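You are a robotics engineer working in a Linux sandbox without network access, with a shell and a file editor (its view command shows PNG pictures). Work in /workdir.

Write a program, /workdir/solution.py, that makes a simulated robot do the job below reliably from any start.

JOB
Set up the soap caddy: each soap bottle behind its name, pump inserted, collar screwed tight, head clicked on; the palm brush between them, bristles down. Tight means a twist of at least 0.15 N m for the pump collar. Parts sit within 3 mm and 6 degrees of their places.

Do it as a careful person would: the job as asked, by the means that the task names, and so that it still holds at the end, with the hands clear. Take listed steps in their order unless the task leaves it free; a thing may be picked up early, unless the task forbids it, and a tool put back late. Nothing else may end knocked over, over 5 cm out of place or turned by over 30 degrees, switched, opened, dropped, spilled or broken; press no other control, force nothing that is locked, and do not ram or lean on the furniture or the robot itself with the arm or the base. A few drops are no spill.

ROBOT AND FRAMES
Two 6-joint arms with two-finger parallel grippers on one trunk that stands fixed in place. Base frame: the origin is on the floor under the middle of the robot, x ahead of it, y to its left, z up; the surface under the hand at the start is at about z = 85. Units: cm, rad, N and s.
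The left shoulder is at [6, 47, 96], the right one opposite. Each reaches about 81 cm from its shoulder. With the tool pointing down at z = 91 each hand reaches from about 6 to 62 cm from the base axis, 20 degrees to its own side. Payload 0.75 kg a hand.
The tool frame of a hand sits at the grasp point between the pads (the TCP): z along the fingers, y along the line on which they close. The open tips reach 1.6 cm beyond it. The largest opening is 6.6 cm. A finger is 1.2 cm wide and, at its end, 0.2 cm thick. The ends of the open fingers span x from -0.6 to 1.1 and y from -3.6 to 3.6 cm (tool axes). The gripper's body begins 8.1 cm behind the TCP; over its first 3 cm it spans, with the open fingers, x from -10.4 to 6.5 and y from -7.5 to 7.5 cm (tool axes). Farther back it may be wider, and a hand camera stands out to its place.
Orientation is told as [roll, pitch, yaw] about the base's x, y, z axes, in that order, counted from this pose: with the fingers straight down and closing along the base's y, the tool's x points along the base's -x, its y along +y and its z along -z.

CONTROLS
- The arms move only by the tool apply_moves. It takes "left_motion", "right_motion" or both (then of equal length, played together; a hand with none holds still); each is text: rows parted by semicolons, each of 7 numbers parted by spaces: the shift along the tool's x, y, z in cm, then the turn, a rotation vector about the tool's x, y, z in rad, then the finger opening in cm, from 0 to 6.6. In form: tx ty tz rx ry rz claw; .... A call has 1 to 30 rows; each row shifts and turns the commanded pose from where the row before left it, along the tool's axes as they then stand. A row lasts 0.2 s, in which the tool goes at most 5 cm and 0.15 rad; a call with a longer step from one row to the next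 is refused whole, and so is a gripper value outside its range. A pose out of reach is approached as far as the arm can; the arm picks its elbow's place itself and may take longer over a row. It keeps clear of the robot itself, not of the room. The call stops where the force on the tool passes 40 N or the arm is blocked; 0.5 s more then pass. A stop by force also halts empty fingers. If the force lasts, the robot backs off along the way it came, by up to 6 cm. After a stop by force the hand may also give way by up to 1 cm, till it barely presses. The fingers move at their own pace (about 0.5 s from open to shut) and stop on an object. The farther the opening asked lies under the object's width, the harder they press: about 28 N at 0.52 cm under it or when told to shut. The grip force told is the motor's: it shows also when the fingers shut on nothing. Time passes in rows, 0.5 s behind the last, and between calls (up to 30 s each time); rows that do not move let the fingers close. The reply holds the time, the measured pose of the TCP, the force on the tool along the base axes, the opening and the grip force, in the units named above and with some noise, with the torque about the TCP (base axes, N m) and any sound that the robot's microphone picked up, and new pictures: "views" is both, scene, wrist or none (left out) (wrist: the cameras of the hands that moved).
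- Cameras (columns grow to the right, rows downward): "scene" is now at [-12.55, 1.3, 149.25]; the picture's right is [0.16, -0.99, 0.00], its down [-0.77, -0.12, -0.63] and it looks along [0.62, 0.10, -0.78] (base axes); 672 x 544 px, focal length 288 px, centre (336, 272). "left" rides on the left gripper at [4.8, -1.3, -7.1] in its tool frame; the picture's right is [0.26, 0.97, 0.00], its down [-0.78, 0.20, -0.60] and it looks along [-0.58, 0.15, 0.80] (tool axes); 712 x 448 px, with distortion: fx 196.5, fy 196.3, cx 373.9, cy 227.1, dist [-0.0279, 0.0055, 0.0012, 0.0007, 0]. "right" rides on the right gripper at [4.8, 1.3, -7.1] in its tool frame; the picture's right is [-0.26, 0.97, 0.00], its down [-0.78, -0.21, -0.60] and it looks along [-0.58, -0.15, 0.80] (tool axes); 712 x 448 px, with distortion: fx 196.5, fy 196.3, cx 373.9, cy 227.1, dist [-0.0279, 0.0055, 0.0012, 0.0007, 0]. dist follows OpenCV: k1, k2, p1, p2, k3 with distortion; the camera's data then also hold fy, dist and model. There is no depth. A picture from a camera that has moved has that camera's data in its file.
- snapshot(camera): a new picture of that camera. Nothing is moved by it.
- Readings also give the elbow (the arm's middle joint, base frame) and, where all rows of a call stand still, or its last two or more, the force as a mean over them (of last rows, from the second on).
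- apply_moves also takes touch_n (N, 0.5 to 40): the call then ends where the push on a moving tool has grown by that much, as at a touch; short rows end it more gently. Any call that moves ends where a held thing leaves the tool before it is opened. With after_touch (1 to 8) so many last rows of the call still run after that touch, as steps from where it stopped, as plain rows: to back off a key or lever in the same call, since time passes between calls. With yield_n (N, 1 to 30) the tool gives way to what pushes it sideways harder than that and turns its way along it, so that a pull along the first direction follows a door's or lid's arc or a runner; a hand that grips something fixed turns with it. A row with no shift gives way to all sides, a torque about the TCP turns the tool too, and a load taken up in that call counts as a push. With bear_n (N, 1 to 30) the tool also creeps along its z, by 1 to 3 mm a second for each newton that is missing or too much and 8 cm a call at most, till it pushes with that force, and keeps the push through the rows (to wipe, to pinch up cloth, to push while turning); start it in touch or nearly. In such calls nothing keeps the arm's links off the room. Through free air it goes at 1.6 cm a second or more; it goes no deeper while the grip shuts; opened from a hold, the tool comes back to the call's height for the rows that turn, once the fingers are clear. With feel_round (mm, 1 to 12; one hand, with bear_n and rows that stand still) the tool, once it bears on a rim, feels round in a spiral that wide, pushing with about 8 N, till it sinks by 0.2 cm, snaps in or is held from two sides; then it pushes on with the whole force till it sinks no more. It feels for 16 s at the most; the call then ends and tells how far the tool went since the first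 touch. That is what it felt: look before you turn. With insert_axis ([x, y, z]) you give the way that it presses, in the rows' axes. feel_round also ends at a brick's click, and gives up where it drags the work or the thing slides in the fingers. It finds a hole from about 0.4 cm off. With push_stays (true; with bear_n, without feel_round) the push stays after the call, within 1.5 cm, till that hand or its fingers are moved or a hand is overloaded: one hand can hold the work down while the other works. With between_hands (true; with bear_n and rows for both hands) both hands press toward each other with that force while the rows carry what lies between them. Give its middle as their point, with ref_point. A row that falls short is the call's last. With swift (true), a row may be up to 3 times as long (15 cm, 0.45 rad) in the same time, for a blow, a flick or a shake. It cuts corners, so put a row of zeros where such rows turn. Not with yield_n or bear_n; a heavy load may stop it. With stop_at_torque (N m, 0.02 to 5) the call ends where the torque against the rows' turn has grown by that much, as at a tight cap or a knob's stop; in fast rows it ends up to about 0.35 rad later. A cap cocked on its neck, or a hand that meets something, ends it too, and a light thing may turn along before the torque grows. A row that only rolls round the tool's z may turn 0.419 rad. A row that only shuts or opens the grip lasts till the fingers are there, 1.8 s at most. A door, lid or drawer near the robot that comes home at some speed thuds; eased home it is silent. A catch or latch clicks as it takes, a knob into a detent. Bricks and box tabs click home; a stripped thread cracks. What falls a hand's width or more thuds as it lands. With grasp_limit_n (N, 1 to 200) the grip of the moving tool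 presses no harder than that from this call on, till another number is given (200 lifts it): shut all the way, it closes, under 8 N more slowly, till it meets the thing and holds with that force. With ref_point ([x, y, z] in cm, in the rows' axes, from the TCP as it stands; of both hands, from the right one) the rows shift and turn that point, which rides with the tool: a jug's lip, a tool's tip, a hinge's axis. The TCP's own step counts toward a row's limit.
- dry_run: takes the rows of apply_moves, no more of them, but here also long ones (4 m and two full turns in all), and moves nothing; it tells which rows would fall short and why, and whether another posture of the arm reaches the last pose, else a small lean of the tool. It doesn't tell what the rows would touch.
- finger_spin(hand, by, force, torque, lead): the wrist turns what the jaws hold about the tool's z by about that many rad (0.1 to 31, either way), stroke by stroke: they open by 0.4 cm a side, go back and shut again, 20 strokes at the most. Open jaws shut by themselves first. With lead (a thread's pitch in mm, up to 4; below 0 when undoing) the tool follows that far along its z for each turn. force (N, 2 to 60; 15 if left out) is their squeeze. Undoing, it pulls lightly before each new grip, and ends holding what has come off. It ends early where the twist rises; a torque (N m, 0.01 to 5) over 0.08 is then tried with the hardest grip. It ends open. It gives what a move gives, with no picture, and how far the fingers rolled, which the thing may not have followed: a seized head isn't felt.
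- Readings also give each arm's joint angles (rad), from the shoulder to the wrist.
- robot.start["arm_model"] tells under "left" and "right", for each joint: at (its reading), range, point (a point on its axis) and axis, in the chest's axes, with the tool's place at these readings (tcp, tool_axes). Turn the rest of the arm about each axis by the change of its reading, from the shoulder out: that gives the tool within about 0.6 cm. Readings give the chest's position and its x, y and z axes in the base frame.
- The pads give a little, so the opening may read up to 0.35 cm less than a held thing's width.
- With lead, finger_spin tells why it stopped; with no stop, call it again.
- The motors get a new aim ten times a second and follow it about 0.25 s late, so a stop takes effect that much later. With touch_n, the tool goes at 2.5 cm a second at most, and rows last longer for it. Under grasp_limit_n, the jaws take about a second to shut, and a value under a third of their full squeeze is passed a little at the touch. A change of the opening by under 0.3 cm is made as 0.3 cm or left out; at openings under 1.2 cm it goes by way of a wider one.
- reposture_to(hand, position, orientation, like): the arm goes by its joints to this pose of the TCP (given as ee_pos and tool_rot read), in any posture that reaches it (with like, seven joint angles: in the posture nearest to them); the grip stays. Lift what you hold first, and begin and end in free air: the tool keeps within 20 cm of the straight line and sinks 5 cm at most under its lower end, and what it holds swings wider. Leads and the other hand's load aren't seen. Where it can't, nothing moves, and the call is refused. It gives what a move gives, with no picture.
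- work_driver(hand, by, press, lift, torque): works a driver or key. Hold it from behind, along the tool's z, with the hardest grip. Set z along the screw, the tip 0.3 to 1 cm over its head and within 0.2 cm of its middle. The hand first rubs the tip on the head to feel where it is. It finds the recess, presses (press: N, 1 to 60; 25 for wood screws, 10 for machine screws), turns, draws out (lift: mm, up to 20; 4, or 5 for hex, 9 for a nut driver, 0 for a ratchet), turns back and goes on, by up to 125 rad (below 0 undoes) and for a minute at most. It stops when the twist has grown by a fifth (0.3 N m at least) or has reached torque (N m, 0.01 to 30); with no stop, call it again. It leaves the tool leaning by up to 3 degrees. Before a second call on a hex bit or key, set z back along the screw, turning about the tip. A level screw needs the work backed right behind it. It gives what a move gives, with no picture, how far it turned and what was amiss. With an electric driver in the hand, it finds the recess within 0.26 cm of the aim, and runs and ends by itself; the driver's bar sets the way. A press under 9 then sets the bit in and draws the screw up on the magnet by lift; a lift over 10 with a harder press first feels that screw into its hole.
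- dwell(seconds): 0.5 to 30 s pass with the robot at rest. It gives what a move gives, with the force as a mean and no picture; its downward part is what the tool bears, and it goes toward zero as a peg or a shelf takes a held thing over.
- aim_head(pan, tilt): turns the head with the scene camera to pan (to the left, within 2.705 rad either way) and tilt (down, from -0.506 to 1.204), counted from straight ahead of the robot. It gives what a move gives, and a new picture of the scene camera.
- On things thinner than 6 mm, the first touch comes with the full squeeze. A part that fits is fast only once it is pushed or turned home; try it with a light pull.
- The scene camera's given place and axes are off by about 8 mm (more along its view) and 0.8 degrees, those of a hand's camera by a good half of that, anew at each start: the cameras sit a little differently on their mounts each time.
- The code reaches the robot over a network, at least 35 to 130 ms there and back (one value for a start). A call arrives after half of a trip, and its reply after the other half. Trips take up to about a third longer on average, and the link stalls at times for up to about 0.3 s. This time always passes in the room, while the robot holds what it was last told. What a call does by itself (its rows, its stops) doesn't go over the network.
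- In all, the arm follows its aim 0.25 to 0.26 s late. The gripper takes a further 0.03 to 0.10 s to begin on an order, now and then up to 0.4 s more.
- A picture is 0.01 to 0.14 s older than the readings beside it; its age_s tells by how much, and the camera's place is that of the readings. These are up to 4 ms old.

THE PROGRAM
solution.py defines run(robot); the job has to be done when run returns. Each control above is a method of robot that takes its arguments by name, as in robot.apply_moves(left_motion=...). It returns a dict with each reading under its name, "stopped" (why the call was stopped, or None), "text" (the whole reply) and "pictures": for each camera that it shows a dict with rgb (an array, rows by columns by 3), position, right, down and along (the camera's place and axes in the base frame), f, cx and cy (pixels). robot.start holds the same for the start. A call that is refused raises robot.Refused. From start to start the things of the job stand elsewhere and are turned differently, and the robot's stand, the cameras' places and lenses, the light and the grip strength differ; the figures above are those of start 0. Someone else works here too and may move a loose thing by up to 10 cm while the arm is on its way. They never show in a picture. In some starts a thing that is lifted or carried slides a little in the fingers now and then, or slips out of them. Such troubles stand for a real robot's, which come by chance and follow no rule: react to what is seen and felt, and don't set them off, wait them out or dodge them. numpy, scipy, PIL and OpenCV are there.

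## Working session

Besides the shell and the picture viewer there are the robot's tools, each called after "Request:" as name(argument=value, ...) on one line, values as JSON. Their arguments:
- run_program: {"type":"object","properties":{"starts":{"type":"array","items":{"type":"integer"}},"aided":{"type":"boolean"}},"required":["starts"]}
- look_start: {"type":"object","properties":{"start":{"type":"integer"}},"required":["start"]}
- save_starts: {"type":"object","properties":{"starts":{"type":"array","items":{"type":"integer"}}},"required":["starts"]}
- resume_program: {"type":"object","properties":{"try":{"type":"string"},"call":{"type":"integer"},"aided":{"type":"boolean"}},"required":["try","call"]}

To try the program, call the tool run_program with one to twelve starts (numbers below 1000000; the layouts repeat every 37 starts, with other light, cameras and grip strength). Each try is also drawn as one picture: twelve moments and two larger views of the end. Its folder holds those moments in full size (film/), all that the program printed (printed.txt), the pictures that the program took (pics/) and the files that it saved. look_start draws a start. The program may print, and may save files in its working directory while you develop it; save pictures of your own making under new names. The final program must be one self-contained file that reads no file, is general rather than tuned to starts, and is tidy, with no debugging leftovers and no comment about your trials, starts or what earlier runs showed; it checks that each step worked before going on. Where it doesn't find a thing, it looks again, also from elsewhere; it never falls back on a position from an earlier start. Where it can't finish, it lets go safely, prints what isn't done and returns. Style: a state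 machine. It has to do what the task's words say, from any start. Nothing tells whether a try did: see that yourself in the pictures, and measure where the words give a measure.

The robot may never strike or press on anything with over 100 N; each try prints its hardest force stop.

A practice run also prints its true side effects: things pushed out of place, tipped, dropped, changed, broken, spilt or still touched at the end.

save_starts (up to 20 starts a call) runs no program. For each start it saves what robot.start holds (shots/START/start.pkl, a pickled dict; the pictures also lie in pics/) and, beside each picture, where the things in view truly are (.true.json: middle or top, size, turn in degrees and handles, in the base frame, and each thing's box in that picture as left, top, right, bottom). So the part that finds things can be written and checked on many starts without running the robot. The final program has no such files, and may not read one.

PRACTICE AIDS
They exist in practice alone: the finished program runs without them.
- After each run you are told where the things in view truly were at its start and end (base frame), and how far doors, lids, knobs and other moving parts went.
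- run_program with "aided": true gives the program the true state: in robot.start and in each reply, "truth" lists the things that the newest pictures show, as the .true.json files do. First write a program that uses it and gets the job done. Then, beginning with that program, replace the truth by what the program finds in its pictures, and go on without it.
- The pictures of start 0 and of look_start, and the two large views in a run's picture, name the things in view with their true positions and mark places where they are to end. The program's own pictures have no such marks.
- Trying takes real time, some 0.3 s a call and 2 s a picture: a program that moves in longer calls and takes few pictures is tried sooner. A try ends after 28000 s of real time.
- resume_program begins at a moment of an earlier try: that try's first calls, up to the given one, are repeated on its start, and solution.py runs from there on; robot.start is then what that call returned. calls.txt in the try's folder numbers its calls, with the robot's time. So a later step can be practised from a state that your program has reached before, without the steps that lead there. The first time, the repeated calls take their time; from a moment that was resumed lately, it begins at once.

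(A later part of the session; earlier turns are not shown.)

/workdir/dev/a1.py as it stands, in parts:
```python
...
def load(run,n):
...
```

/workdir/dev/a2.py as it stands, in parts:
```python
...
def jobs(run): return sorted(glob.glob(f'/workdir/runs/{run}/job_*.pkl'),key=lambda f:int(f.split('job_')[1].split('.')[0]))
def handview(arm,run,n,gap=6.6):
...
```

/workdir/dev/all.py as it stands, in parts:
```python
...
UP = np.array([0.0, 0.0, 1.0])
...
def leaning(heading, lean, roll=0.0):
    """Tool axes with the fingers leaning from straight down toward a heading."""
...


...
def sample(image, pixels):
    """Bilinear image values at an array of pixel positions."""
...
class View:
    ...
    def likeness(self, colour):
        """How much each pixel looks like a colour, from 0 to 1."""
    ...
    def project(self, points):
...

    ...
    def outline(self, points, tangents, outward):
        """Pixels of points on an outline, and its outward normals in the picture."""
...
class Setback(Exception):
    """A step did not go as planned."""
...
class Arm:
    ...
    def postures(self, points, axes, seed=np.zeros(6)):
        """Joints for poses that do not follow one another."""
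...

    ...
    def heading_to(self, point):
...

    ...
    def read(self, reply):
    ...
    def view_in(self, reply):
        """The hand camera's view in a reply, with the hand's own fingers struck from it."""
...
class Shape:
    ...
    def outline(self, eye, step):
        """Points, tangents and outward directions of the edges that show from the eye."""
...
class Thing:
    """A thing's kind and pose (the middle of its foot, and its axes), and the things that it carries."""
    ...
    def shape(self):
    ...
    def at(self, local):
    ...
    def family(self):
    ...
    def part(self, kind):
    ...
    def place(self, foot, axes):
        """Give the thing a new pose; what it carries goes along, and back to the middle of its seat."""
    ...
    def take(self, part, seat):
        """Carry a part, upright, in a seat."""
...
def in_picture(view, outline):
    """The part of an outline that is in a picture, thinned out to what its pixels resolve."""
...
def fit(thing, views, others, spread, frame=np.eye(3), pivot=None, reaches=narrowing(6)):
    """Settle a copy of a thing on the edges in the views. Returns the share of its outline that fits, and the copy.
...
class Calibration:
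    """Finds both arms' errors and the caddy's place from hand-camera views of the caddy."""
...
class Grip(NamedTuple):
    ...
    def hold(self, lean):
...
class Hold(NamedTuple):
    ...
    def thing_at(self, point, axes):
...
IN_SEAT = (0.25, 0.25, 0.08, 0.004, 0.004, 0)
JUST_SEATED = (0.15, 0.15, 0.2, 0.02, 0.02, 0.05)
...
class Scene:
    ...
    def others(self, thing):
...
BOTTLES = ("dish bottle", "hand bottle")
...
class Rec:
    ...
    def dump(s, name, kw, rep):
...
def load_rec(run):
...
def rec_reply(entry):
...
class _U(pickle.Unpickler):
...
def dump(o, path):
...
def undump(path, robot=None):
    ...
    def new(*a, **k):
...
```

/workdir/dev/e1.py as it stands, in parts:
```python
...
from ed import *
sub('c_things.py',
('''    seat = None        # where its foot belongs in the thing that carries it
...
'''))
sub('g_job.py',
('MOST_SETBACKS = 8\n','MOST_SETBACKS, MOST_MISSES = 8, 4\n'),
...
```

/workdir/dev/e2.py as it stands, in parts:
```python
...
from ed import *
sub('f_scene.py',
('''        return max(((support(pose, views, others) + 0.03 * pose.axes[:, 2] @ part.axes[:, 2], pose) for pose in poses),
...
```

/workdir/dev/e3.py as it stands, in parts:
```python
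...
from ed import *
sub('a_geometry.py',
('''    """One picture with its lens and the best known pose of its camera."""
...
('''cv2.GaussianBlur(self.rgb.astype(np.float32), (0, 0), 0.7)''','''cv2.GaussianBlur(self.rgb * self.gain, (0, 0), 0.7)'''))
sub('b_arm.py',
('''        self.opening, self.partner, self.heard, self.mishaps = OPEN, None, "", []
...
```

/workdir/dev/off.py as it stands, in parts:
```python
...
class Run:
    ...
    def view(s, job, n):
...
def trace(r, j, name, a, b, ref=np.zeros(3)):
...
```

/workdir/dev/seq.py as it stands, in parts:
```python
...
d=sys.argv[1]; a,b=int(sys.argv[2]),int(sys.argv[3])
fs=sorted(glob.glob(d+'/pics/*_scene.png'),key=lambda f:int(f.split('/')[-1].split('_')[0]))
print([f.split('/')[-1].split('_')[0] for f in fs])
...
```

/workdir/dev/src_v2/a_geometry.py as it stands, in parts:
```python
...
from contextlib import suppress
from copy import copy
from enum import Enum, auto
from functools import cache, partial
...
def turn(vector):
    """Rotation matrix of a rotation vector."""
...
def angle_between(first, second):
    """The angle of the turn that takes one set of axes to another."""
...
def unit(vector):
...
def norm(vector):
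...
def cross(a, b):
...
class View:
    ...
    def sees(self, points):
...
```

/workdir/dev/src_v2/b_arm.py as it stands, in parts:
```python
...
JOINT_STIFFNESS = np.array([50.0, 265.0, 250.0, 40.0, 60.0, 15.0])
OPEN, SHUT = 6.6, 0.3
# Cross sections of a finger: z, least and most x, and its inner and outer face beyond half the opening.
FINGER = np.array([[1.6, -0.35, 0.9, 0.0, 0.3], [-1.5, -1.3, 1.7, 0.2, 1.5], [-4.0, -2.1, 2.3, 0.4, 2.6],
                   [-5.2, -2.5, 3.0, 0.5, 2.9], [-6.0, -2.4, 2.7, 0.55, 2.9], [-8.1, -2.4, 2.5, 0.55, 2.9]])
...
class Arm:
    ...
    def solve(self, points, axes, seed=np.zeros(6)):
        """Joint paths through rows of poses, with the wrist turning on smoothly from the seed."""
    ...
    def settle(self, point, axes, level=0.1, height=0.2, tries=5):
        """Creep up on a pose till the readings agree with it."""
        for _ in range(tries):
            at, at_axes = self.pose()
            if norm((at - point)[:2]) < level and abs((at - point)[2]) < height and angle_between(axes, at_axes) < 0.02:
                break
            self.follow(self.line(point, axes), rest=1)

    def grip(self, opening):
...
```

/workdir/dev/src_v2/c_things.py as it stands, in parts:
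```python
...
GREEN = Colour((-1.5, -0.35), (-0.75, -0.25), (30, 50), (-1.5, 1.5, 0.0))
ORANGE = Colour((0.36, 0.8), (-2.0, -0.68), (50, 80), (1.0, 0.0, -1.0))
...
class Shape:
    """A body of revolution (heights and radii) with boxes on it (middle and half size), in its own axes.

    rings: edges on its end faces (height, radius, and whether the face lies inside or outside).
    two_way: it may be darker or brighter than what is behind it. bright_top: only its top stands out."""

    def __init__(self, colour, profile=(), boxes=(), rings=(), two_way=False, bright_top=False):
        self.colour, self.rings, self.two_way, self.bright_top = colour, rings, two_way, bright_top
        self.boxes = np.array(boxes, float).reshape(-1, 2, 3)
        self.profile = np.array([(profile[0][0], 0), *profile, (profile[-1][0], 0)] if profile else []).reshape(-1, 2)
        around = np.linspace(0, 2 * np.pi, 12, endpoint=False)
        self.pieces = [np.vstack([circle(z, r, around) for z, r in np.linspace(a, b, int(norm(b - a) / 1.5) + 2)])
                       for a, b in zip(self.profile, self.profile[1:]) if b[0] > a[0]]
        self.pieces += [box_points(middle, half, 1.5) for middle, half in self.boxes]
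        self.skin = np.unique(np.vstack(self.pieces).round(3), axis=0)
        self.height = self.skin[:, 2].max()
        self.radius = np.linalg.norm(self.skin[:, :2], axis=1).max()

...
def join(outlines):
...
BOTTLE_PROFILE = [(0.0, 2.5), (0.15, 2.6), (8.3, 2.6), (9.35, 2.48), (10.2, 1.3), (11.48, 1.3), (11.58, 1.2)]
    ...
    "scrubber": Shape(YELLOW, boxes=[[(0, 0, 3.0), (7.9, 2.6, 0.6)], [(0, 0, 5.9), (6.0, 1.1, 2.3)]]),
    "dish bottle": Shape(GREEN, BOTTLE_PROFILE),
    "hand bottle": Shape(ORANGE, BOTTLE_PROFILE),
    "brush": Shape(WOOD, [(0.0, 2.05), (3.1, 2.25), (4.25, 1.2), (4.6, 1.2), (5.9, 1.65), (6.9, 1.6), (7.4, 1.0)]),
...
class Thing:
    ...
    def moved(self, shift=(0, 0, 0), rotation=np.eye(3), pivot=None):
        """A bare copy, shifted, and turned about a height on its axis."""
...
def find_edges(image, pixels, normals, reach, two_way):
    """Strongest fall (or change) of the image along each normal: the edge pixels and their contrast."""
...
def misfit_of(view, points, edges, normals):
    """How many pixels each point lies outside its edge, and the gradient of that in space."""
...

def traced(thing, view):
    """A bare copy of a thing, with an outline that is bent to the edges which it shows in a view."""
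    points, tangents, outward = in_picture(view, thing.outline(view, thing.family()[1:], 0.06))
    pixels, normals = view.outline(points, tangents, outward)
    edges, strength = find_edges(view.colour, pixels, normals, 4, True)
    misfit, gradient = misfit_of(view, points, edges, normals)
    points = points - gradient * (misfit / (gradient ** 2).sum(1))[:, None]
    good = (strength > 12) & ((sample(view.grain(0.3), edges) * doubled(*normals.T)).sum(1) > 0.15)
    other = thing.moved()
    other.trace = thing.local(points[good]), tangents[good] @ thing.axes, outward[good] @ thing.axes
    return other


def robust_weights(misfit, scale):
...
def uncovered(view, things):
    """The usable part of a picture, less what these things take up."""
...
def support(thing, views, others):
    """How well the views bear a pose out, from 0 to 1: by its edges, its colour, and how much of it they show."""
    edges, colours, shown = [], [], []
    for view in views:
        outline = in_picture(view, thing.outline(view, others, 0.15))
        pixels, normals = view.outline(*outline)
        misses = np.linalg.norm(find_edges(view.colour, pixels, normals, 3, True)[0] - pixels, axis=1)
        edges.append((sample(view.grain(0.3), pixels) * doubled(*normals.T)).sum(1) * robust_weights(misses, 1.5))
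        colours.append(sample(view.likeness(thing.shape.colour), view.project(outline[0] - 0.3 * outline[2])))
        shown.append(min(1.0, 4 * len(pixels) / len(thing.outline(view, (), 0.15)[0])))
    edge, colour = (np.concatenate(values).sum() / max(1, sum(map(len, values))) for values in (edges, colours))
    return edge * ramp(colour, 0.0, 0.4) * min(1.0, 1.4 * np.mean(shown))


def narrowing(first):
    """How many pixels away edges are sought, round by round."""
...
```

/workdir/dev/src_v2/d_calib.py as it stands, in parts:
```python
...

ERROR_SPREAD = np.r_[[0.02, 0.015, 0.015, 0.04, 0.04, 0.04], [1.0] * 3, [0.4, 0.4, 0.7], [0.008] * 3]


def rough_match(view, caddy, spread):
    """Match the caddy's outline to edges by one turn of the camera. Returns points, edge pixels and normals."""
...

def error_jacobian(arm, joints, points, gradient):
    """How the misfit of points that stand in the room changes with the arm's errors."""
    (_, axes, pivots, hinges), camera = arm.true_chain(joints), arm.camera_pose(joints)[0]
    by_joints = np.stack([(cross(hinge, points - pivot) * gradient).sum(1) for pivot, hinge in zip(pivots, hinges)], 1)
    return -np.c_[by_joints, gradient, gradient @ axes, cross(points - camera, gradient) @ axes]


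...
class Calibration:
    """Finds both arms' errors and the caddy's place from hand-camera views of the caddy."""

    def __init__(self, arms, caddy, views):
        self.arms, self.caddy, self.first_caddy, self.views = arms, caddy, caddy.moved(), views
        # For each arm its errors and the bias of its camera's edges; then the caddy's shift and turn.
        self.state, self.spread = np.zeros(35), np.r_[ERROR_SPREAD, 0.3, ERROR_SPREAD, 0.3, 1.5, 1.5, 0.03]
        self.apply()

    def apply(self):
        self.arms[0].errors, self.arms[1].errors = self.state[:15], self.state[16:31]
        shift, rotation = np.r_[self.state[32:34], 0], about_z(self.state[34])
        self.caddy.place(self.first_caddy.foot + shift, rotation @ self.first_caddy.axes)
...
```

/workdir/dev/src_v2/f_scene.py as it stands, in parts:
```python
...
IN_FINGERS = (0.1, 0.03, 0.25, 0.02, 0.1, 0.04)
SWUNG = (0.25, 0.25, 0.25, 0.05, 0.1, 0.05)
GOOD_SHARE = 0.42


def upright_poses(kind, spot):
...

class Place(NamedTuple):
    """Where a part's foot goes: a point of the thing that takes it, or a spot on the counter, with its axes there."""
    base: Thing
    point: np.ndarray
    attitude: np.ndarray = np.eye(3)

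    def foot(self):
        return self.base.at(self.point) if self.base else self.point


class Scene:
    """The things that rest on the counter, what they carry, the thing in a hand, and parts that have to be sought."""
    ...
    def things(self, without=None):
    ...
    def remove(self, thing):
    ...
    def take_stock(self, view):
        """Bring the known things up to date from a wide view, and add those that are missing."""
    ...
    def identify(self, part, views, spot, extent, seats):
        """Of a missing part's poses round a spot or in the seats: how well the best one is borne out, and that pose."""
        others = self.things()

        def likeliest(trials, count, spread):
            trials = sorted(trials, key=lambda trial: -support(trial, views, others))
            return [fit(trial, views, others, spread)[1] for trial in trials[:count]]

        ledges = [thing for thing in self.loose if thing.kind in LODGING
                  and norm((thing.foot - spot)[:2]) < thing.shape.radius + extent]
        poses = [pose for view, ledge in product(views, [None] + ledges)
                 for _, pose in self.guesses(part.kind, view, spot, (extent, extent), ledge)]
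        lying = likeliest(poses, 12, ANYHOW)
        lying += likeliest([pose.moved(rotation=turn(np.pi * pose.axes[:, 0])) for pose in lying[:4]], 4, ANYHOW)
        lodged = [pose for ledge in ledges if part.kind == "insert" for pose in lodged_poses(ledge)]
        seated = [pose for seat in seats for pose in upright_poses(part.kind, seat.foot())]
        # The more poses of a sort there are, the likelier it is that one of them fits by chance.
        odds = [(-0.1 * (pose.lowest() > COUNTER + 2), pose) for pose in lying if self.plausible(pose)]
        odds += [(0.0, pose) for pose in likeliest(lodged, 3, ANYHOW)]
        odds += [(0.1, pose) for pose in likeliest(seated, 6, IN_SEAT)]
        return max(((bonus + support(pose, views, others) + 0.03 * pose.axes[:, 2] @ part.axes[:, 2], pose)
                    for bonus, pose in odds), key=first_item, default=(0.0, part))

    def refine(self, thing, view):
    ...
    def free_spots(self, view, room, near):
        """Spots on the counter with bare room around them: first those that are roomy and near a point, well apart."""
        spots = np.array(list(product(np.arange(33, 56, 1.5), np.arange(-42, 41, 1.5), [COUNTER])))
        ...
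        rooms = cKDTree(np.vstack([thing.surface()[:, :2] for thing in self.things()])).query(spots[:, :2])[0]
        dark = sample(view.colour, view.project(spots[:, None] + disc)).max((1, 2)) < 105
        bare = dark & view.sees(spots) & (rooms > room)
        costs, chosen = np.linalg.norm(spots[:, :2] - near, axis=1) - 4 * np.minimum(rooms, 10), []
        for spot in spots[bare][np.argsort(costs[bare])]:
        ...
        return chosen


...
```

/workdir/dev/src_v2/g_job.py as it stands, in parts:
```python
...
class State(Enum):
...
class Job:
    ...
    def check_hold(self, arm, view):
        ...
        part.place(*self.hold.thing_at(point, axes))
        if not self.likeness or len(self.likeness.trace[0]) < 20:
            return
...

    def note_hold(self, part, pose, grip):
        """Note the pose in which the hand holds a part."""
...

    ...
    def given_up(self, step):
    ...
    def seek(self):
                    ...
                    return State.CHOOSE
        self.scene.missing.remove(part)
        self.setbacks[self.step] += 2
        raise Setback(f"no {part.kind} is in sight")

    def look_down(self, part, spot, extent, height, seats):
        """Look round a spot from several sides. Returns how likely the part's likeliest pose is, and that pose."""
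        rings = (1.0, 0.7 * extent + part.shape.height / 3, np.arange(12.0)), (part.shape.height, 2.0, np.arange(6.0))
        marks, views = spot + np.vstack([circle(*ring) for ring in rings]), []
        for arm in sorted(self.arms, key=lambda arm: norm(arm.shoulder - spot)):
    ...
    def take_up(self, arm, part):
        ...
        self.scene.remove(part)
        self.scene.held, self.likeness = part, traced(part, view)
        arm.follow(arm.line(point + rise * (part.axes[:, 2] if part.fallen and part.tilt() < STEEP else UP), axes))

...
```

View /workdir/dev/g.png

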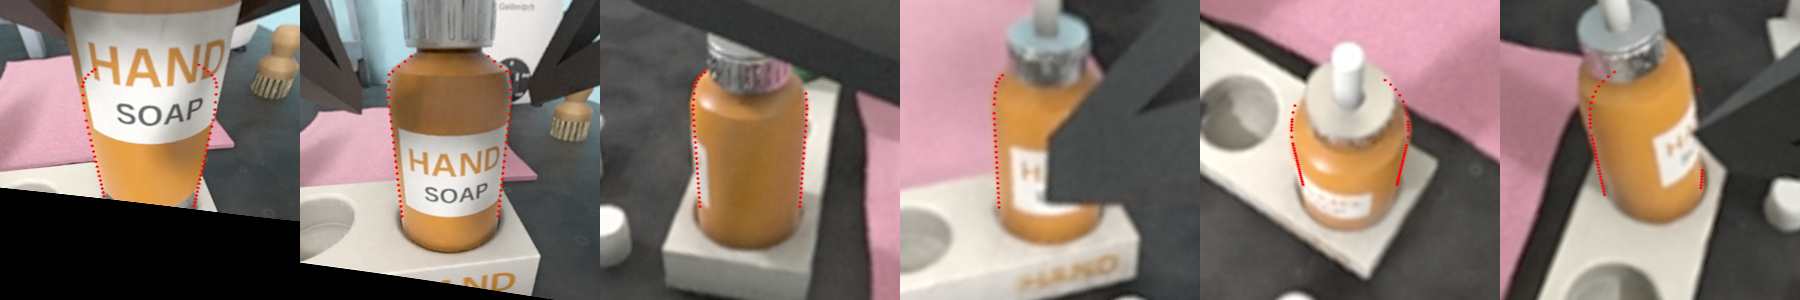

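```bash
cd /workdir && cat > dev/c2.py <<'E'
exec(open('/workdir/dev/a2.py').read().split("\nif __name__")[0])
from multiprocessing import Pool
def colour(thing,view,others,d):
    o=in_picture(view,thing.outline(view,others,.15)); return float(sample(view.likeness(thing.shape.colour),view.project(o[0]-d*o[2])).mean())
def one(run):
    out=[]
    try:
        fs=jobs(run); rec=load_rec('/workdir/runs/'+run)
        for f,g in zip(fs,fs[1:]):
            if 'LET_GO' not in f: continue
            job,_=undump(f)
            if job.part.kind not in BOTTLES or not job.place.base: continue
            n0,n1=[int(x.split('job_')[1].split('.')[0]) for x in (f,g)]
            arm=job.way.arm; e=[e for e in rec if n0<e[0]<=n1 and arm.name in e[3]['pictures']]
            if not e: continue
            rep=rec_reply(e[0]); arm.read(rep); v=arm.view_in(rep)
            b=job.part; job.scene.held=None; job.place.base.take(b,job.place.point); others=job.scene.others(b)
            p=fit(b,[v],others,JUST_SEATED)[1]
            out.append((b.kind,run,[round(colour(p,v,others,d),2) for d in (.3,.6,1.,1.4)]))
    except Exception as ex: pass
    return out
runs=[os.path.basename(os.path.dirname(f)) for f in sorted(glob.glob('/workdir/runs/0[3-5]*/rec.pkl'))]
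with Pool(2) as P: r=sum(P.map(one,runs),[])
for k in BOTTLES:
    a=np.array([x[2] for x in r if x[0]==k]); print(k,len(a)); print(np.percentile(a,[0,5,25,50],axis=0))
run='051_start1050'; job,_=undump([f for f in jobs('053_start1050') if 'CHOOSE' in f][0]); arms=dict(zip('lr',job.arms)); caddy=job.scene.one('caddy')
for n in ['582r','588r','591r','594r','629l']:
    v=handview(arms[n[-1]],run,n); seat=caddy.at([job.holes['hand bottle'],0,.8])+[0,-.3,0]; b=Thing('hand bottle',seat)
    b.take(Thing('insert',seat),3.1*UP); b.carries[0].take(Thing('collar',seat),7.3*UP); others=[caddy]+b.family()[1:]
    p=fit(b,[v],others,IN_SEAT)[1]; print(n,[round(colour(p,v,others,d),2) for d in (.3,.6,1.,1.4)])
E
time python3 dev/c2.py
```

```text
dish bottle 53
[[0.62  0.6   0.67  0.51 ]
 [0.646 0.656 0.766 0.772]
 [0.74  0.8   0.88  0.86 ]
 [0.84  0.89  0.96  0.97 ]]
hand bottle 40
[[0.15  0.26  0.31  0.32 ]
 [0.2   0.339 0.378 0.449]
 [0.39  0.52  0.577 0.587]
 [0.41  0.59  0.7   0.74 ]]
582r [0.13, 0.28, 0.27, 0.29]
588r [0.21, 0.52, 0.78, 0.79]
591r [0.34, 0.45, 0.45, 0.5]
594r [0.5, 0.57, 0.41, 0.33]
629l [0.64, 0.71, 0.85, 0.88]
real	0m28.566s
user	0m48.965s
sys	0m1.607s
```

```bash
cd /workdir && cat runs/051_start1054/printed.txt | cut -c1-200; ls runs/051_start1054/pics | grep png | sort -n | tr '\n' ' ' | sed 's/_left.png/l/g; s/_right.png/r/g; s/_scene.png/s/g' | cut -c1-700; echo; ls runs/052_start1054 runs/053_start1054 | grep -v job_; cat dev/a5.py dev/a6.py | head -60
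```

```text
Setback in CARRY: the insert has slid far in the fingers
Setback in SEEK: no insert is in sight
Setback in PICK: stopped in row 2 (left hand): the force on the tool passed its limit at 42 N (the readings are from after the stop); the commanded pose is now the measured one
Setback in PICK: stopped in row 2 (left hand): the force on the tool passed its limit at 44 N (the readings are from after the stop); the commanded pose is now the measured one
Setback in PICK: stopped in row 2 (left hand): the force on the tool passed its limit at 42 N (the readings are from after the stop); the commanded pose is now the measured one
Setback in PICK: stopped in row 1 (left hand): the force on the tool passed its limit at 40 N (the readings are from after the stop); the commanded pose is now the measured one
Setback in PICK: stopped in row 2 (left hand): the force on the tool passed its limit at 44 N (the readings are from after the stop); the commanded pose is now the measured one
Setback in PICK: stopped in row 1 (left hand): the force on the tool passed its limit at 47 N (the readings are from after the stop); the commanded pose is now the measured one
Setback in PICK: stopped in row 1 (left hand): the force on the tool passed its limit at 40 N (the readings are from after the stop); the commanded pose is now the measured one
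Setback in PICK: stopped in row 2 (left hand): the force on the tool passed its limit at 44 N (the readings are from after the stop); the commanded pose is now the measured one
Setback in PICK: the dish bottle is not where it was seen
Setback in PICK: the dish bottle is not where it was seen
Setback in SEEK: no dish bottle is in sight
Setback in SEEK: no insert is in sight
Setback in SEEK: no insert is in sight
Setback in SEEK: no insert is in sight
Setback in SEEK: no insert is in sight
Setback in PICK: the brush is not where it was seen
Not done: seat the collar of the dish bottle
Not done: tighten the collar of the dish bottle
Not done: seat the insert of the hand bottle
Not done: seat the collar of the hand bottle
Not done: tighten the collar of the hand bottle
Not done: seat the head of the dish bottle
Not done: click the head of the dish bottle
Not done: seat the head of the hand bottle
Not done: click the head of the hand bottle
000l 000r 000s 004s 007l 009l 012l 014l 017l 020l 024l 027l 029l 033r 036r 038r 041r 043r 047r 050r 052r 055r 058s 059s 061l 064l 067l 071l 074l 077l 079l 093l 096s 098l 101l 106l 111l 116l 118s 120l 150s 153l 155l 159l 161l 164l 166l 168l 170l 174r 176r 178r 181r 186l 188l 190l 192l 195l 197l 199l 201l 204l 206l 208l 211l 216r 218r 220r 222r 226l 229l 231l 233l 236l 238l 240l 242l 246r 248r 250r 252r 256l 258l 260l 262l 265l 267l 269l 271l 274l 276l 278l 280l 284r 286r 288r 290r 294l 296l 298l 301l 305s 307l 309l 312l 315l 318l 327l 330s 332r 334r 337r 342r 345r 347r 349r 372r 376s 378l 380l 383l 389s 391l 393l 396l 401s 403l 405l 408l 413s 415l 417l 420l 430s 432l 434l 437l 443s 445l 447l 

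runs/052_start1054:
calls.txt
film
film.png
pics
printed.txt
solution.py

runs/053_start1054:
calls.txt
film
film.png
log.txt
pics
printed.txt
rec.pkl
solution.py
exec(open('/workdir/dev/a2.py').read().split("\nif __name__")[0])
ref='053_start1054'
good,_=undump([f for f in jobs(ref) if 'READ_NAMES' in f][0]); a=good.arms[0]
rec=load_rec('/workdir/runs/'+ref)
for n,name,kw,rep in rec[50:66]:
    if 'left' in rep['pictures']:
        f=os.path.basename(rep['pictures']['left']['file']); a.read(rep); p,ax=a.pose(); j=a.joints.copy()
        handview(a,ref,f[:3]+'l',5.0); print(n,f,p,a.pose()[0],'gripped',p+ax@(0.35,0,0.2),a.gap)
for run in ('051_start1054',ref):
    print(open(f'/workdir/runs/{run}/pics/000_left.json').read()[:150])
for n in '061l 064l 067l 071l 074l 077l 079l 093l'.split():
    handview(a,'051_start1054',n,5.0); p,ax=a.pose(); print(n,p,p+ax@(0.35,0,0.2))
exec(open('/workdir/dev/a2.py').read().split("\nif __name__")[0])
from multiprocessing import Pool
names='007l 009l 012l 014l 017l 020l 024l 027l 029l 033r 036r 038r 041r 043r 047r 050r 052r 055r'.split()
run='051_start1054'; ref='053_start1054'
good,_=undump([f for f in jobs(ref) if 'READ_NAMES' in f][0])
sc=Scene(); sc.take_stock(load(run,'004s')); c0=sc.one('caddy')
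def trial(seed):
    rng=np.random.default_rng(seed)
    job,_=undump([f for f in jobs(ref) if 'CALIBRATE' in f][0]); arms=dict(zip('lr',job.arms))
    views=[handview(arms[n[-1]],run,n) for n in names]
    for v in views: v.joints=v.joints+rng.normal(0,0.0008,6)
    caddy=c0.moved(np.r_[rng.normal(0,.2,2),0]); ok=Calibration(job.arms,caddy,views).solve()
    a,b=job.arms[0],good.arms[0]; p=np.array([52,30,93.]); q=b.postures(p,leaning(b.heading_to(p),.5))
    return f"{[n for n,v in zip(names,views) if v not in ok]} {a.pose(q)[0]-b.pose(q)[0]}"
with Pool(4) as P: print(*P.map(trial,range(16)),sep='\n')
```

```bash
cd /workdir && cat > dev/c3.py <<'E'
exec(open('/workdir/dev/a2.py').read().split("\nif __name__")[0])
out=[]
for f in sorted(glob.glob('/workdir/runs/0[3-5]*/rec.pkl')):
    try: rec=load_rec(os.path.dirname(f))
    except Exception: continue
    for prev,e in zip(rec,rec[1:]):
        for h in ('left','right'):
            m=e[2].get(h+'_motion','')
            if m=='0 0 0 0 0 0 0.00;0 0 0 0 0 0 0.00;0 0 0 0 0 0 0.00' and h+'_motion' in prev[2]:
                r=prev[3]; F=r.get(h+'_mean force',r[h+'_wrist_force']); out.append((F[2],r[h+'_ee_pos'][2],e[3][h+'_finger_gap'],f[14:-8],e[0]))
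a=np.array([o[:3] for o in out]); print(len(a))
for name,m in (('low',a[:,1]<88.5),('high',a[:,1]>=88.5)): print(name,m.sum(),np.percentile(a[m,0],[0,1,10,50,90,99,100]))
print(*sorted(out)[-12:],sep='\n')
E
python3 dev/c3.py; python3 dev/pp.py runs/051_start1054 111l 116l 118s 120l 150s 059s
```

```text
1226
low 166 [-2.4  -1.9  -0.85  0.8   1.75  5.78 11.7 ]
high 1060 [-3.3 -2.7 -1.6 -0.4  1.   2.   2.9]
(2.1, 91.94, 5.07, '031_start55', 292)
(2.1, 92.38, 5.02, '031_start48', 53)
(2.1, 93.15, 5.05, '046_start16', 53)
(2.1, 93.99, 5.07, '031_start54', 169)
(2.2, 92.63, 5.08, '038_start167', 238)
(2.4, 93.03, 4.94, '038_start52', 357)
(2.7, 86.55, 3.33, '046_start16', 346)
(2.9, 92.85, 5.05, '030_start0', 53)
(3.8, 85.86, 0.96, '038_start133', 394)
(5.5, 86.47, 3.33, '046_start18', 157)
(6.3, 87.35, 1.0, '038_start207', 380)
(11.7, 86.54, 4.69, '038_start167', 483)
```

View /workdir/dev/pp.png

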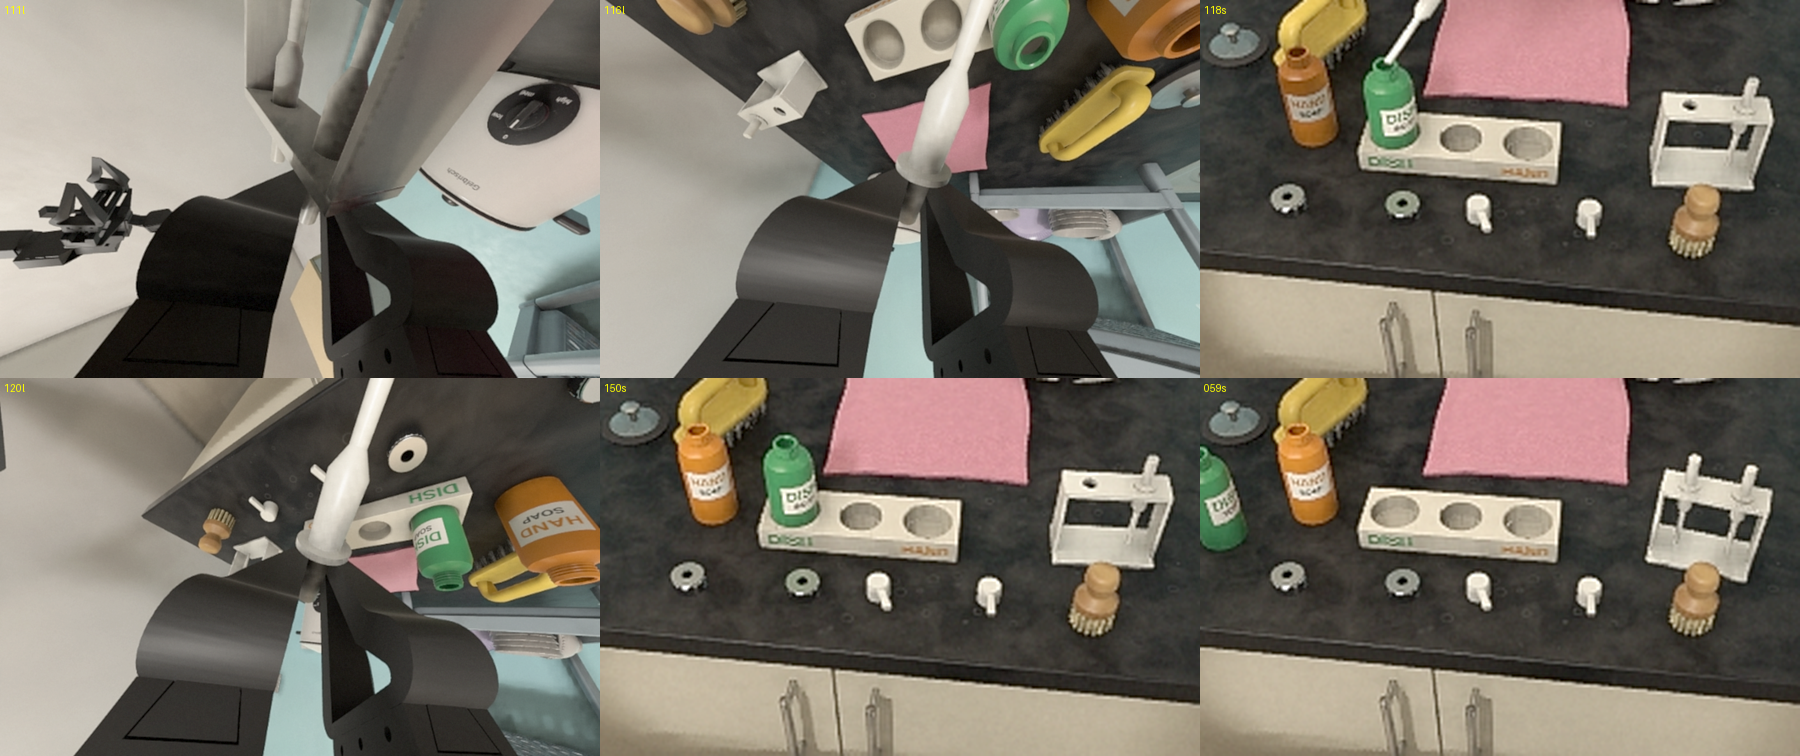

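```bash
cd /workdir && cat > dev/patch1.py <<'E'
import re
def sub(f,a,b):
    s=open('src/'+f).read(); assert s.count(a)==1,(f,a,s.count(a)); open('src/'+f,'w').write(s.replace(a,b))
# settle gives way to a touch
sub('b_arm.py','''        """Creep up on a pose till the readings agree with it."""
        for _ in range(tries):
            at, at_axes = self.pose()
''','''        """Creep up on a pose till the readings agree with it, but stay above whatever holds the tool up."""
        for _ in range(tries):
            at, at_axes = self.pose()
            if self.force[2] > TOUCH:
                point = np.r_[point[:2], max(point[2], at[2] + height)]
''')
sub('b_arm.py','''OPEN, SHUT = 6.6, 0.3
''','''OPEN, SHUT = 6.6, 0.3
TOUCH = 6.0  # a force in newtons that friction alone does not show at rest
''')
# colour inset
sub('c_things.py','''    two_way: it may be darker or brighter than what is behind it. bright_top: only its top stands out."""

    def __init__(self, colour, profile=(), boxes=(), rings=(), two_way=False, bright_top=False):
        self.colour, self.rings, self.two_way, self.bright_top = colour, rings, two_way, bright_top
''','''    two_way: it may be darker or brighter than what is behind it. bright_top: only its top stands out.
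    rim: how far inside its outline its true colour begins."""

    def __init__(self, colour, profile=(), boxes=(), rings=(), two_way=False, bright_top=False, rim=0.3):
        self.colour, self.rings, self.two_way, self.bright_top, self.rim = colour, rings, two_way, bright_top, rim
''')
sub('c_things.py','Shape(GREEN, BOTTLE_PROFILE)','Shape(GREEN, BOTTLE_PROFILE, rim=1.0)')
sub('c_things.py','Shape(ORANGE, BOTTLE_PROFILE)','Shape(ORANGE, BOTTLE_PROFILE, rim=1.0)')
sub('c_things.py','''        colours.append(sample(view.likeness(thing.shape.colour), view.project(outline[0] - 0.3 * outline[2])))
''','''        inside = view.project(outline[0] - thing.shape.rim * outline[2])
        colours.append(sample(view.likeness(thing.shape.colour), inside))
''')
sub('c_things.py','''def traced(thing, view):
    """A bare copy of a thing, with an outline that is bent to the edges which it shows in a view."""
    points, tangents, outward = in_picture(view, thing.outline(view, thing.family()[1:], 0.06))
''','''def traced(thing, view, others=()):
    """A bare copy of a thing, with an outline that is bent to the edges which it shows in a view."""
    points, tangents, outward = in_picture(view, thing.outline(view, [*others, *thing.family()[1:]], 0.06))
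''')
# fingers pin the camera's mount
sub('d_calib.py','''ERROR_SPREAD = np.r_[[0.02, 0.015, 0.015, 0.04, 0.04, 0.04], [1.0] * 3, [0.4, 0.4, 0.7], [0.008] * 3]
''','''ERROR_SPREAD = np.r_[[0.02, 0.015, 0.015, 0.04, 0.04, 0.04], [1.0] * 3, [0.4, 0.4, 0.7], [0.008] * 3]
# The corners of a fingertip as the hand's camera sees it: x, y beyond half the opening, and z.
FINGERTIP = np.array([[1.1, 1.28, -0.3], [0.77, 0.09, 1.76], [-0.2, 0.06, 1.67], [-0.95, 0.27, -0.3]])
''')
sub('d_calib.py','''def error_jacobian(''','''def lock_on_fingers(arm, views):
    """Mend the place of a hand's camera by the open fingertips, which are dark in all views. Returns if they fit."""
    sides = [((FINGERTIP + [0, OPEN / 2, 0]) * [1, side, 1], np.array([[1, side, 0], [0, -side / 2, 1], [-1, -side, 0]]))
             for side in (-1, 1)]
    outline = join(np.broadcast_arrays(np.linspace(a, b, 12)[2:-2], unit(b - a), unit(outward))
                   for corners, outwards in sides for a, b, outward in zip(corners, corners[1:], outwards))
    brightest = np.max([view.rgb.max(-1) for view in views], 0)
    shade, camera = -cv2.GaussianBlur(np.float32(np.minimum(brightest, 150)), (0, 0), 0.7), copy(views[0])
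    camera.position, camera.axes = arm.given_mount
    change, prior = np.zeros(7), np.r_[ERROR_SPREAD[9:], 0.5] ** -2.0
    for reach in (24, *narrowing(18)):
        pixels, normals = camera.outline(*outline)
        edges, strength = find_edges(shade, pixels, normals, reach, False)
        misfit, gradient = misfit_of(camera, outline[0], edges, normals)
        misfit = np.where(strength > 15, misfit + change[6], 1000.0)
        jacobian = np.c_[-gradient, -cross(outline[0] - camera.position, gradient), np.ones(len(misfit))]
        weighted = jacobian.T * robust_weights(misfit, reach / 3)
        step = -np.linalg.solve(weighted @ jacobian + np.diag(prior), weighted @ misfit + prior * change)
        camera.position, camera.axes, change = camera.position + step[:3], turn(step[3:6]) @ camera.axes, change + step
    fits = (np.abs(misfit) < 1.5).mean() > 0.8
    if fits:
        arm.given_mount = camera.position, camera.axes
    return fits


def error_jacobian(''')
sub('d_calib.py','''    """Finds both arms' errors and the caddy's place from hand-camera views of the caddy."""
''','''    """Finds both arms' errors and the caddy's place from hand-camera views of the caddy and the fingertips."""
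''')
sub('d_calib.py','''1.5, 1.5, 0.03]
        self.apply()
''','''1.5, 1.5, 0.03]
        for first, arm in zip((0, 16), arms):
            if lock_on_fingers(arm, [view for view in views if view.arm is arm]):
                self.spread[first + 9:first + 12] = 0.06
        self.apply()
''')
# identify: what a part carries hides some of it
sub('f_scene.py','''        others = self.things()

        def likeliest(trials, count, spread):
            trials = sorted(trials, key=lambda trial: -support(trial, views, others))
            return [fit(trial, views, others, spread)[1] for trial in trials[:count]]
''','''        twin = deepcopy(part)
        others = self.things() + twin.family()[1:]

        def rating(pose):
            twin.place(pose.foot, pose.axes)
            return support(pose, views, others)

        def settled(pose, spread):
            twin.place(pose.foot, pose.axes)
            return fit(pose, views, others, spread)[1]

        def likeliest(trials, count, spread):
            return [settled(trial, spread) for trial in sorted(trials, key=rating, reverse=True)[:count]]
''')
sub('f_scene.py','''        return max(((bonus + support(pose, views, others) + 0.03 * pose.axes[:, 2] @ part.axes[:, 2], pose)
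                    for bonus, pose in odds), key=first_item, default=(0.0, part))
''','''        return max(((bonus + rating(pose) + 0.03 * pose.axes[:, 2] @ part.axes[:, 2], pose) for bonus, pose in odds),
                   key=first_item, default=(0.0, part))
''')
sub('a_geometry.py','from copy import copy\n','from copy import copy, deepcopy\n')
# the counter's edge limits the room
sub('f_scene.py','''        dark = sample(view.colour, view.project(spots[:, None] + disc)).max((1, 2)) < 105
        bare = dark & view.sees(spots) & (rooms > room)
''','''        # The counter's front is as dark as its top, so the room up to its edge is measured at the foot of that front.
        inward = np.arange(0, 10.1, 0.5)
        foot = view.project(spots[:, None] - inward[:, None] * [1, 0, 0] - COUNTER_THICKNESS * UP)
        beyond = (sample(view.colour, foot).max(-1) > DARK) & (sample(uncovered(view, self.things()), foot) > 0.99)
        rooms = np.minimum(rooms, np.where(beyond, inward, np.inf).min(1))
        dark = sample(view.colour, view.project(spots[:, None] + disc)).max((1, 2)) < DARK
        bare = dark & view.sees(spots) & (rooms > room)
''')
sub('f_scene.py','''GOOD_SHARE = 0.42
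''','''GOOD_SHARE = 0.42
DARK, COUNTER_THICKNESS = 105, 3.0
''')
# a bottle that is not found ends the job
sub('g_job.py','''        self.scene.missing.remove(part)
        self.setbacks[self.step] += 2
        raise Setback''','''        self.setbacks[self.step] += 2
        # Work goes on without a small part, but not beside a bottle whose place is unknown.
        if part.kind not in BOTTLES:
            self.scene.missing.remove(part)
        elif self.given_up(self.step):
            return State.FINISH
        raise Setback''')
sub('g_job.py','traced(part, view)\n','traced(part, view, self.scene.things())\n')
E
python3 dev/patch1.py && bash dev/build.sh && cat > dev/c4.py <<'E'
exec(open('/workdir/dev/a2.py').read().split("\nif __name__")[0])
from multiprocessing import Pool
def infingers(held,view,axes,pivot,others=()):
    frame = np.c_[cross(axes[:, 1], UP), axes[:, 1], UP]
    results = [(fit(held, [view], others, np.zeros(6), reaches=(2,))[0] + 0.18, held)]
    for sunk, swing in product((0.0, 0.4, 0.9), (0.0, -0.15, 0.15)) if results[0][0] < 1 else ():
        start = held.moved(-sunk * UP, turn(swing * axes[:, 1]), pivot)
        share, pose = fit(start, [view], others, IN_FINGERS, frame, pivot, narrowing(9))
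        results.append((share - 0.6 * angle_between(pose.axes, held.axes), pose))
    return max(results, key=first_item)
def one(run):
    out=[]
    try: fs=jobs(run); rec=load_rec('/workdir/runs/'+run)
    except Exception: return out
    num=lambda x:int(x.split('job_')[1].split('.')[0])
    fs.sort(key=lambda f:(num(f),['CARRY','GAUGE','SEAT'].index(f.split('.')[-2]) if f.split('.')[-2] in ('CARRY','GAUGE','SEAT') else 5 if 'PICK' in f else 4))
    for f0,f in zip(fs,fs[1:]):
        if not ('PICK' in f0 and 'CARRY' in f): continue
        try: job,_=undump(f)
        except Exception: continue
        n0=num(f); n1=min([num(g) for g in fs if num(g)>n0 and ('LET_GO' in g or 'RECOVER' in g)],default=0)
        arm=job.way.arm; pics=[e for e in rec if arm.name in e[3]['pictures']]
        before=[e for e in pics if e[0]<=n0]; after=[e for e in pics if n0<e[0]<=n1]
        if not before or not after: continue
        part=job.scene.held
        def at(e):
            rep=rec_reply(e); arm.read(rep); part.place(*job.hold.thing_at(*arm.pose())); return arm.view_in(rep)
        v=at(before[-1]); old,new=traced(part,v),traced(part,v,job.scene.things())
        v=at(after[0]); axes=arm.pose()[1]; r=[]
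        for h in (old,new,part):
            if h is not part: h.place(part.foot,part.axes)
            if h.trace is not None and len(h.trace[0])<20: r+=[np.nan,0]; continue
            s,p=infingers(h,v,axes,job.hold.grip.height,part.family()[1:] if h is part else ()); r+=[s,norm(p.foot-part.foot)]
        # the model against a wrong pose
        w=[infingers(part.moved(sh,turn(a*axes[:,1]),job.hold.grip.height),v,axes,job.hold.grip.height)[0] for sh,a in (([0,0,0],.7),([0,0,0],-.7),([0,0,2.2],0))]
        out.append((part.kind,part.fallen,run,n0,len(old.trace[0]),len(new.trace[0]),*r,max(w)))
    return out
runs=[os.path.basename(os.path.dirname(f)) for f in sorted(glob.glob('/workdir/runs/0[3-5]*/rec.pkl'))][-70:]
with Pool(2) as P: r=sum(P.map(one,runs,1),[])
pickle.dump(r,open('/workdir/dev/c4.pkl','wb'))
for k in sorted({x[:2] for x in r}):
    a=np.array([x[4:] for x in r if x[:2]==k]); print(k,len(a),'short',(a[:,0]<20).sum(),(a[:,1]<20).sum()); print(np.nanpercentile(a,[0,10,50,90,100],axis=0).round(2))
E
time python3 dev/c4.py
```

```text
('brush', False) 22 short 0 0
[[174.   174.     0.52   0.     0.52   0.     0.38   0.     0.24]
 [210.2  210.2    0.8    0.     0.8    0.     0.53   0.     0.26]
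 [221.   221.     1.     0.     1.     0.     0.58   0.     0.33]
 [250.9  250.9    1.08   0.     1.08   0.     0.68   0.27   0.4 ]
 [255.   255.     1.11   0.31   1.11   0.31   0.71   0.4    0.43]]
('brush', True) 6 short 0 0
[[ 94.    94.     0.9    0.     0.9    0.     0.55   0.     0.29]
 [169.5  169.5    0.94   0.     0.94   0.     0.58   0.     0.3 ]
 [256.   256.     1.01   0.     1.01   0.     0.62   0.     0.37]
 [262.5  262.5    1.1    0.18   1.1    0.18   0.68   0.16   0.44]
 [266.   266.     1.11   0.36   1.11   0.36   0.69   0.2    0.46]]
('collar', False) 67 short 0 0
[[ 97.    97.     0.9    0.     0.9    0.     0.57   0.     0.28]
 [109.   109.     0.99   0.     0.99   0.     0.71   0.     0.32]
 [122.   122.     1.12   0.     1.12   0.     0.89   0.     0.45]
 [133.   133.     1.17   0.     1.17   0.     1.09   0.02   0.62]
 [138.   138.     1.18   0.37   1.18   0.37   1.18   0.31   0.81]]
('dish bottle', False) 60 short 0 0
[[181.   143.     0.71   0.     0.71   0.     0.66   0.     0.25]
 [268.9  210.9    0.9    0.     0.91   0.     0.71   0.     0.33]
 [311.5  311.5    1.03   0.     1.05   0.     0.88   0.     0.45]
 [351.5  351.5    1.11   0.2    1.11   0.2    0.96   0.2    0.66]
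 [384.   384.     1.14   0.97   1.14   0.97   1.04   1.04   0.79]]
('dish bottle', True) 2 short 0 0
[[230.   230.     0.97   0.     0.97   0.     0.57   0.     0.23]
 [239.9  239.9    0.98   0.     0.98   0.     0.6    0.     0.23]
 [279.5  279.5    0.99   0.     0.99   0.     0.7    0.     0.25]
 [319.1  319.1    1.     0.     1.     0.     0.8    0.     0.27]
 [329.   329.     1.     0.     1.     0.     0.83   0.     0.28]]
('hand bottle', False) 46 short 0 0
[[250.   215.     0.74   0.     0.79   0.     0.77   0.     0.28]
 [277.   266.5    0.97   0.     0.99   0.     0.82   0.     0.33]
 [332.5  332.5    1.08   0.     1.08   0.     0.93   0.     0.4 ]
 [381.   381.     1.14   0.     1.14   0.     1.05   0.     0.57]
 [388.   388.     1.15   1.21   1.15   1.21   1.08   1.31   0.72]]
('hand bottle', True) 2 short 0 0
[[164.   164.     1.11   0.     1.11   0.     0.78   0.     0.4 ]
 [179.2  179.2    1.11   0.     1.11   0.     0.79   0.04   0.4 ]
 [240.   240.     1.11   0.     1.11   0.     0.83   0.21   0.41]
 [300.8  300.8    1.11   0.     1.11   0.     0.87   0.37   0.43]
 [316.   316.     1.11   0.     1.11   0.     0.88   0.41   0.43]]
('head', False) 55 short 0 0
[[ 25.    25.     0.82   0.     0.82   0.     0.5    0.     0.26]
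 [ 64.8   64.8    0.99   0.     0.99   0.     0.57   0.     0.31]
 [ 98.    98.     1.1    0.     1.1    0.     0.78   0.     0.38]
 [115.6  115.6    1.18   0.     1.18   0.     0.96   0.09   0.5 ]
 [126.   126.     1.18   0.08   1.18   0.08   1.14   0.22   0.58]]
('head', True) 10 short 0 0
[[ 48.    48.     0.81   0.     0.81   0.     0.42   0.     0.36]
 [118.2  118.2    0.84   0.     0.84   0.     0.75   0.     0.41]
 [146.5  146.5    1.     0.     1.     0.     0.96   0.     0.54]
 [182.8  182.8    1.17   0.     1.17   0.     1.08   0.     0.7 ]
 [190.   190.     1.18   0.     1.18   0.     1.1    0.04   0.75]]
('insert', False) 62 short 0 2
[[ 36.    15.     0.69   0.     0.7    0.     0.84   0.     0.34]
 [ 58.4   31.2    0.81   0.     0.81   0.     0.9    0.     0.4 ]
 [132.   112.     0.96   0.     1.01   0.     1.04   0.     0.53]
 [201.6  165.3    1.08   0.12   1.11   0.11   1.14   0.22   0.61]
 [239.   214.     1.14   0.55   1.16   0.69   1.17   0.73   0.77]]
('insert', True) 12 short 1 1
[[  2.     2.     0.91   0.     0.91   0.     0.34   0.     0.39]
 [ 27.5   27.5    0.97   0.     0.96   0.     0.62   0.     0.4 ]
 [175.5  167.     1.04   0.     1.08   0.     0.87   0.     0.46]
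 [244.1  244.1    1.17   0.19   1.17   0.18   1.1    1.19   0.59]
 [275.   275.     1.17   0.57   1.17   0.57   1.14   2.08   0.6 ]]
real	3m45.158s
user	7m9.227s
sys	0m1.885s
```

```bash
cd /workdir && cat > dev/patch2.py <<'E'
exec(open('dev/patch1.py').read().split('# settle')[0])
s=open('src/g_job.py').read()
a=s.index("        if not self.likeness or len(self.likeness.trace[0]) < 20:"); b=s.index("    def note_hold(")
s=s[:a]+'''        if self.likeness and (abs(arm.gap - self.hold.grip.width) > 0.7 or not self.refit_hold(part, view, axes)):
            self.likeness = None
            raise Setback(f"the {part.kind} has slid far in the fingers")

    def refit_hold(self, part, view, axes):
        """Fit the held part by its likeness, or else by its plain shape. Returns False if it is not as it should be."""
        grip, telling = self.hold.grip, len(self.likeness.trace[0]) >= 20
        self.likeness.place(part.foot, part.axes)
        share, pose = fit_held(self.likeness, view, axes, grip.height) if telling else (0.0, part)
        if share < 0.6:
            plain_share, plain_pose = fit_held(part.moved(), view, axes, grip.height)
            if plain_share > 0.8:
                self.note_hold(part, plain_pose, grip)
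                self.likeness = traced(part, view)
                return True
        if share > 0.45:
            self.note_hold(part, pose, grip)
        return share > 0.45 or not telling

'''+s[b:]
open('src/g_job.py','w').write(s)
sub('f_scene.py','''class Place(NamedTuple):''','''def fit_held(thing, view, axes, pivot):
    """Fit a thing that may have sunk or swung in the fingers. Returns a share that favours rest, and the pose."""
    frame = np.c_[cross(axes[:, 1], UP), axes[:, 1], UP]
    results = [(fit(thing, [view], (), np.zeros(6), reaches=(2,))[0] + 0.18, thing)]
    for sunk, swing in product((0.0, 0.4, 0.9), (0.0, -0.15, 0.15)) if results[0][0] < 1 else ():
        start = thing.moved(-sunk * UP, turn(swing * axes[:, 1]), pivot)
        share, pose = fit(start, [view], (), IN_FINGERS, frame, pivot, narrowing(9))
        results.append((share - 0.6 * angle_between(pose.axes, thing.axes), pose))
    return max(results, key=first_item)


class Place(NamedTuple):''')
E
python3 dev/patch2.py && bash dev/build.sh && cat > dev/c5.py <<'E'
exec(open('/workdir/dev/a2.py').read().split("\nif __name__")[0])
from multiprocessing import Pool
names='007l 009l 012l 014l 017l 020l 024l 027l 029l 033r 036r 038r 041r 043r 047r 050r 052r 055r'.split()
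run='051_start1054'; ref='053_start1054'
good,_=undump([f for f in jobs(ref) if 'READ_NAMES' in f][0])
sc=Scene(); sc.take_stock(load(run,'004s')); c0=sc.one('caddy')
job0,_=undump([f for f in jobs(ref) if 'CALIBRATE' in f][0]); arms=dict(zip('lr',job0.arms)); given=[a.given_mount for a in job0.arms]
views=[handview(arms[n[-1]],run,n) for n in names]; J=[v.joints for v in views]
def trial(seed):
    rng=np.random.default_rng(seed)
    for a,g in zip(job0.arms,given): a.given_mount=g
    for v,j in zip(views,J): v.joints=j+rng.normal(0,0.0005,6)+np.r_[rng.normal(0,.001,3),0,0,0]*(seed%2)
    caddy=c0.moved(); c=Calibration(job0.arms,caddy,views); ok=c.solve()
    a,b=job0.arms[0],good.arms[0]; p=np.array([52,30,93.]); q=b.postures(p,leaning(b.heading_to(p),.5)); d=a.pose(q)[0]-b.pose(q)[0]
    return norm(d),f"{seed} {[n for n,v in zip(names,views) if v not in ok]} {d} {a.errors} {c.spread[[9,25]]}"
with Pool(2) as P: r=sorted(P.map(trial,range(60)))
print(np.round([x[0] for x in r],2)); print(*[x[1] for x in r[-4:]],sep='\n')
E
time python3 dev/c5.py
```

```text
[0.04 0.07 0.08 0.11 0.11 0.13 0.14 0.15 0.16 0.19 0.19 0.21 0.27 0.31 0.33 0.34 0.55 0.59 0.66 0.68 0.7  0.7  0.72 0.72 0.72 0.73 0.74 0.74 0.76 0.76 0.76 0.78 0.79
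 0.81 0.83 0.84 0.86 0.88 0.88 0.89 0.93 0.94 0.95 0.99 1.   1.02 1.04 1.07 1.08 1.1  1.12 1.13 1.14 1.16 1.17 1.18 1.19 1.21 1.3  1.39]
6 ['017l', '024l'] [-0.989 -0.352  0.556] [ 0.037 -0.03   0.034 -0.082 -0.073 -0.107 -0.732 -0.194  0.158 -0.049 -0.074  0.661  0.016  0.001  0.012] [0.06 0.06]
1 ['017l', '024l'] [-1.027 -0.4    0.493] [ 0.037 -0.032  0.034 -0.086 -0.071 -0.105 -0.773 -0.271 -0.023 -0.05  -0.089  0.604  0.014  0.001  0.013] [0.06 0.06]
27 ['017l', '024l'] [-1.2   -0.06   0.491] [ 0.031 -0.047  0.055 -0.072 -0.064 -0.115 -0.304 -0.32   0.101  0.151 -0.081  0.651  0.016 -0.007  0.008] [0.06 0.06]
19 ['009l', '017l', '024l'] [-1.125 -0.284  0.762] [ 0.037 -0.037  0.039 -0.083 -0.079 -0.11  -0.826 -0.13   0.124 -0.088 -0.043  0.664  0.013  0.006  0.01 ] [0.06 0.06]
real	1m23.288s
user	2m16.111s
sys	0m14.266s
```

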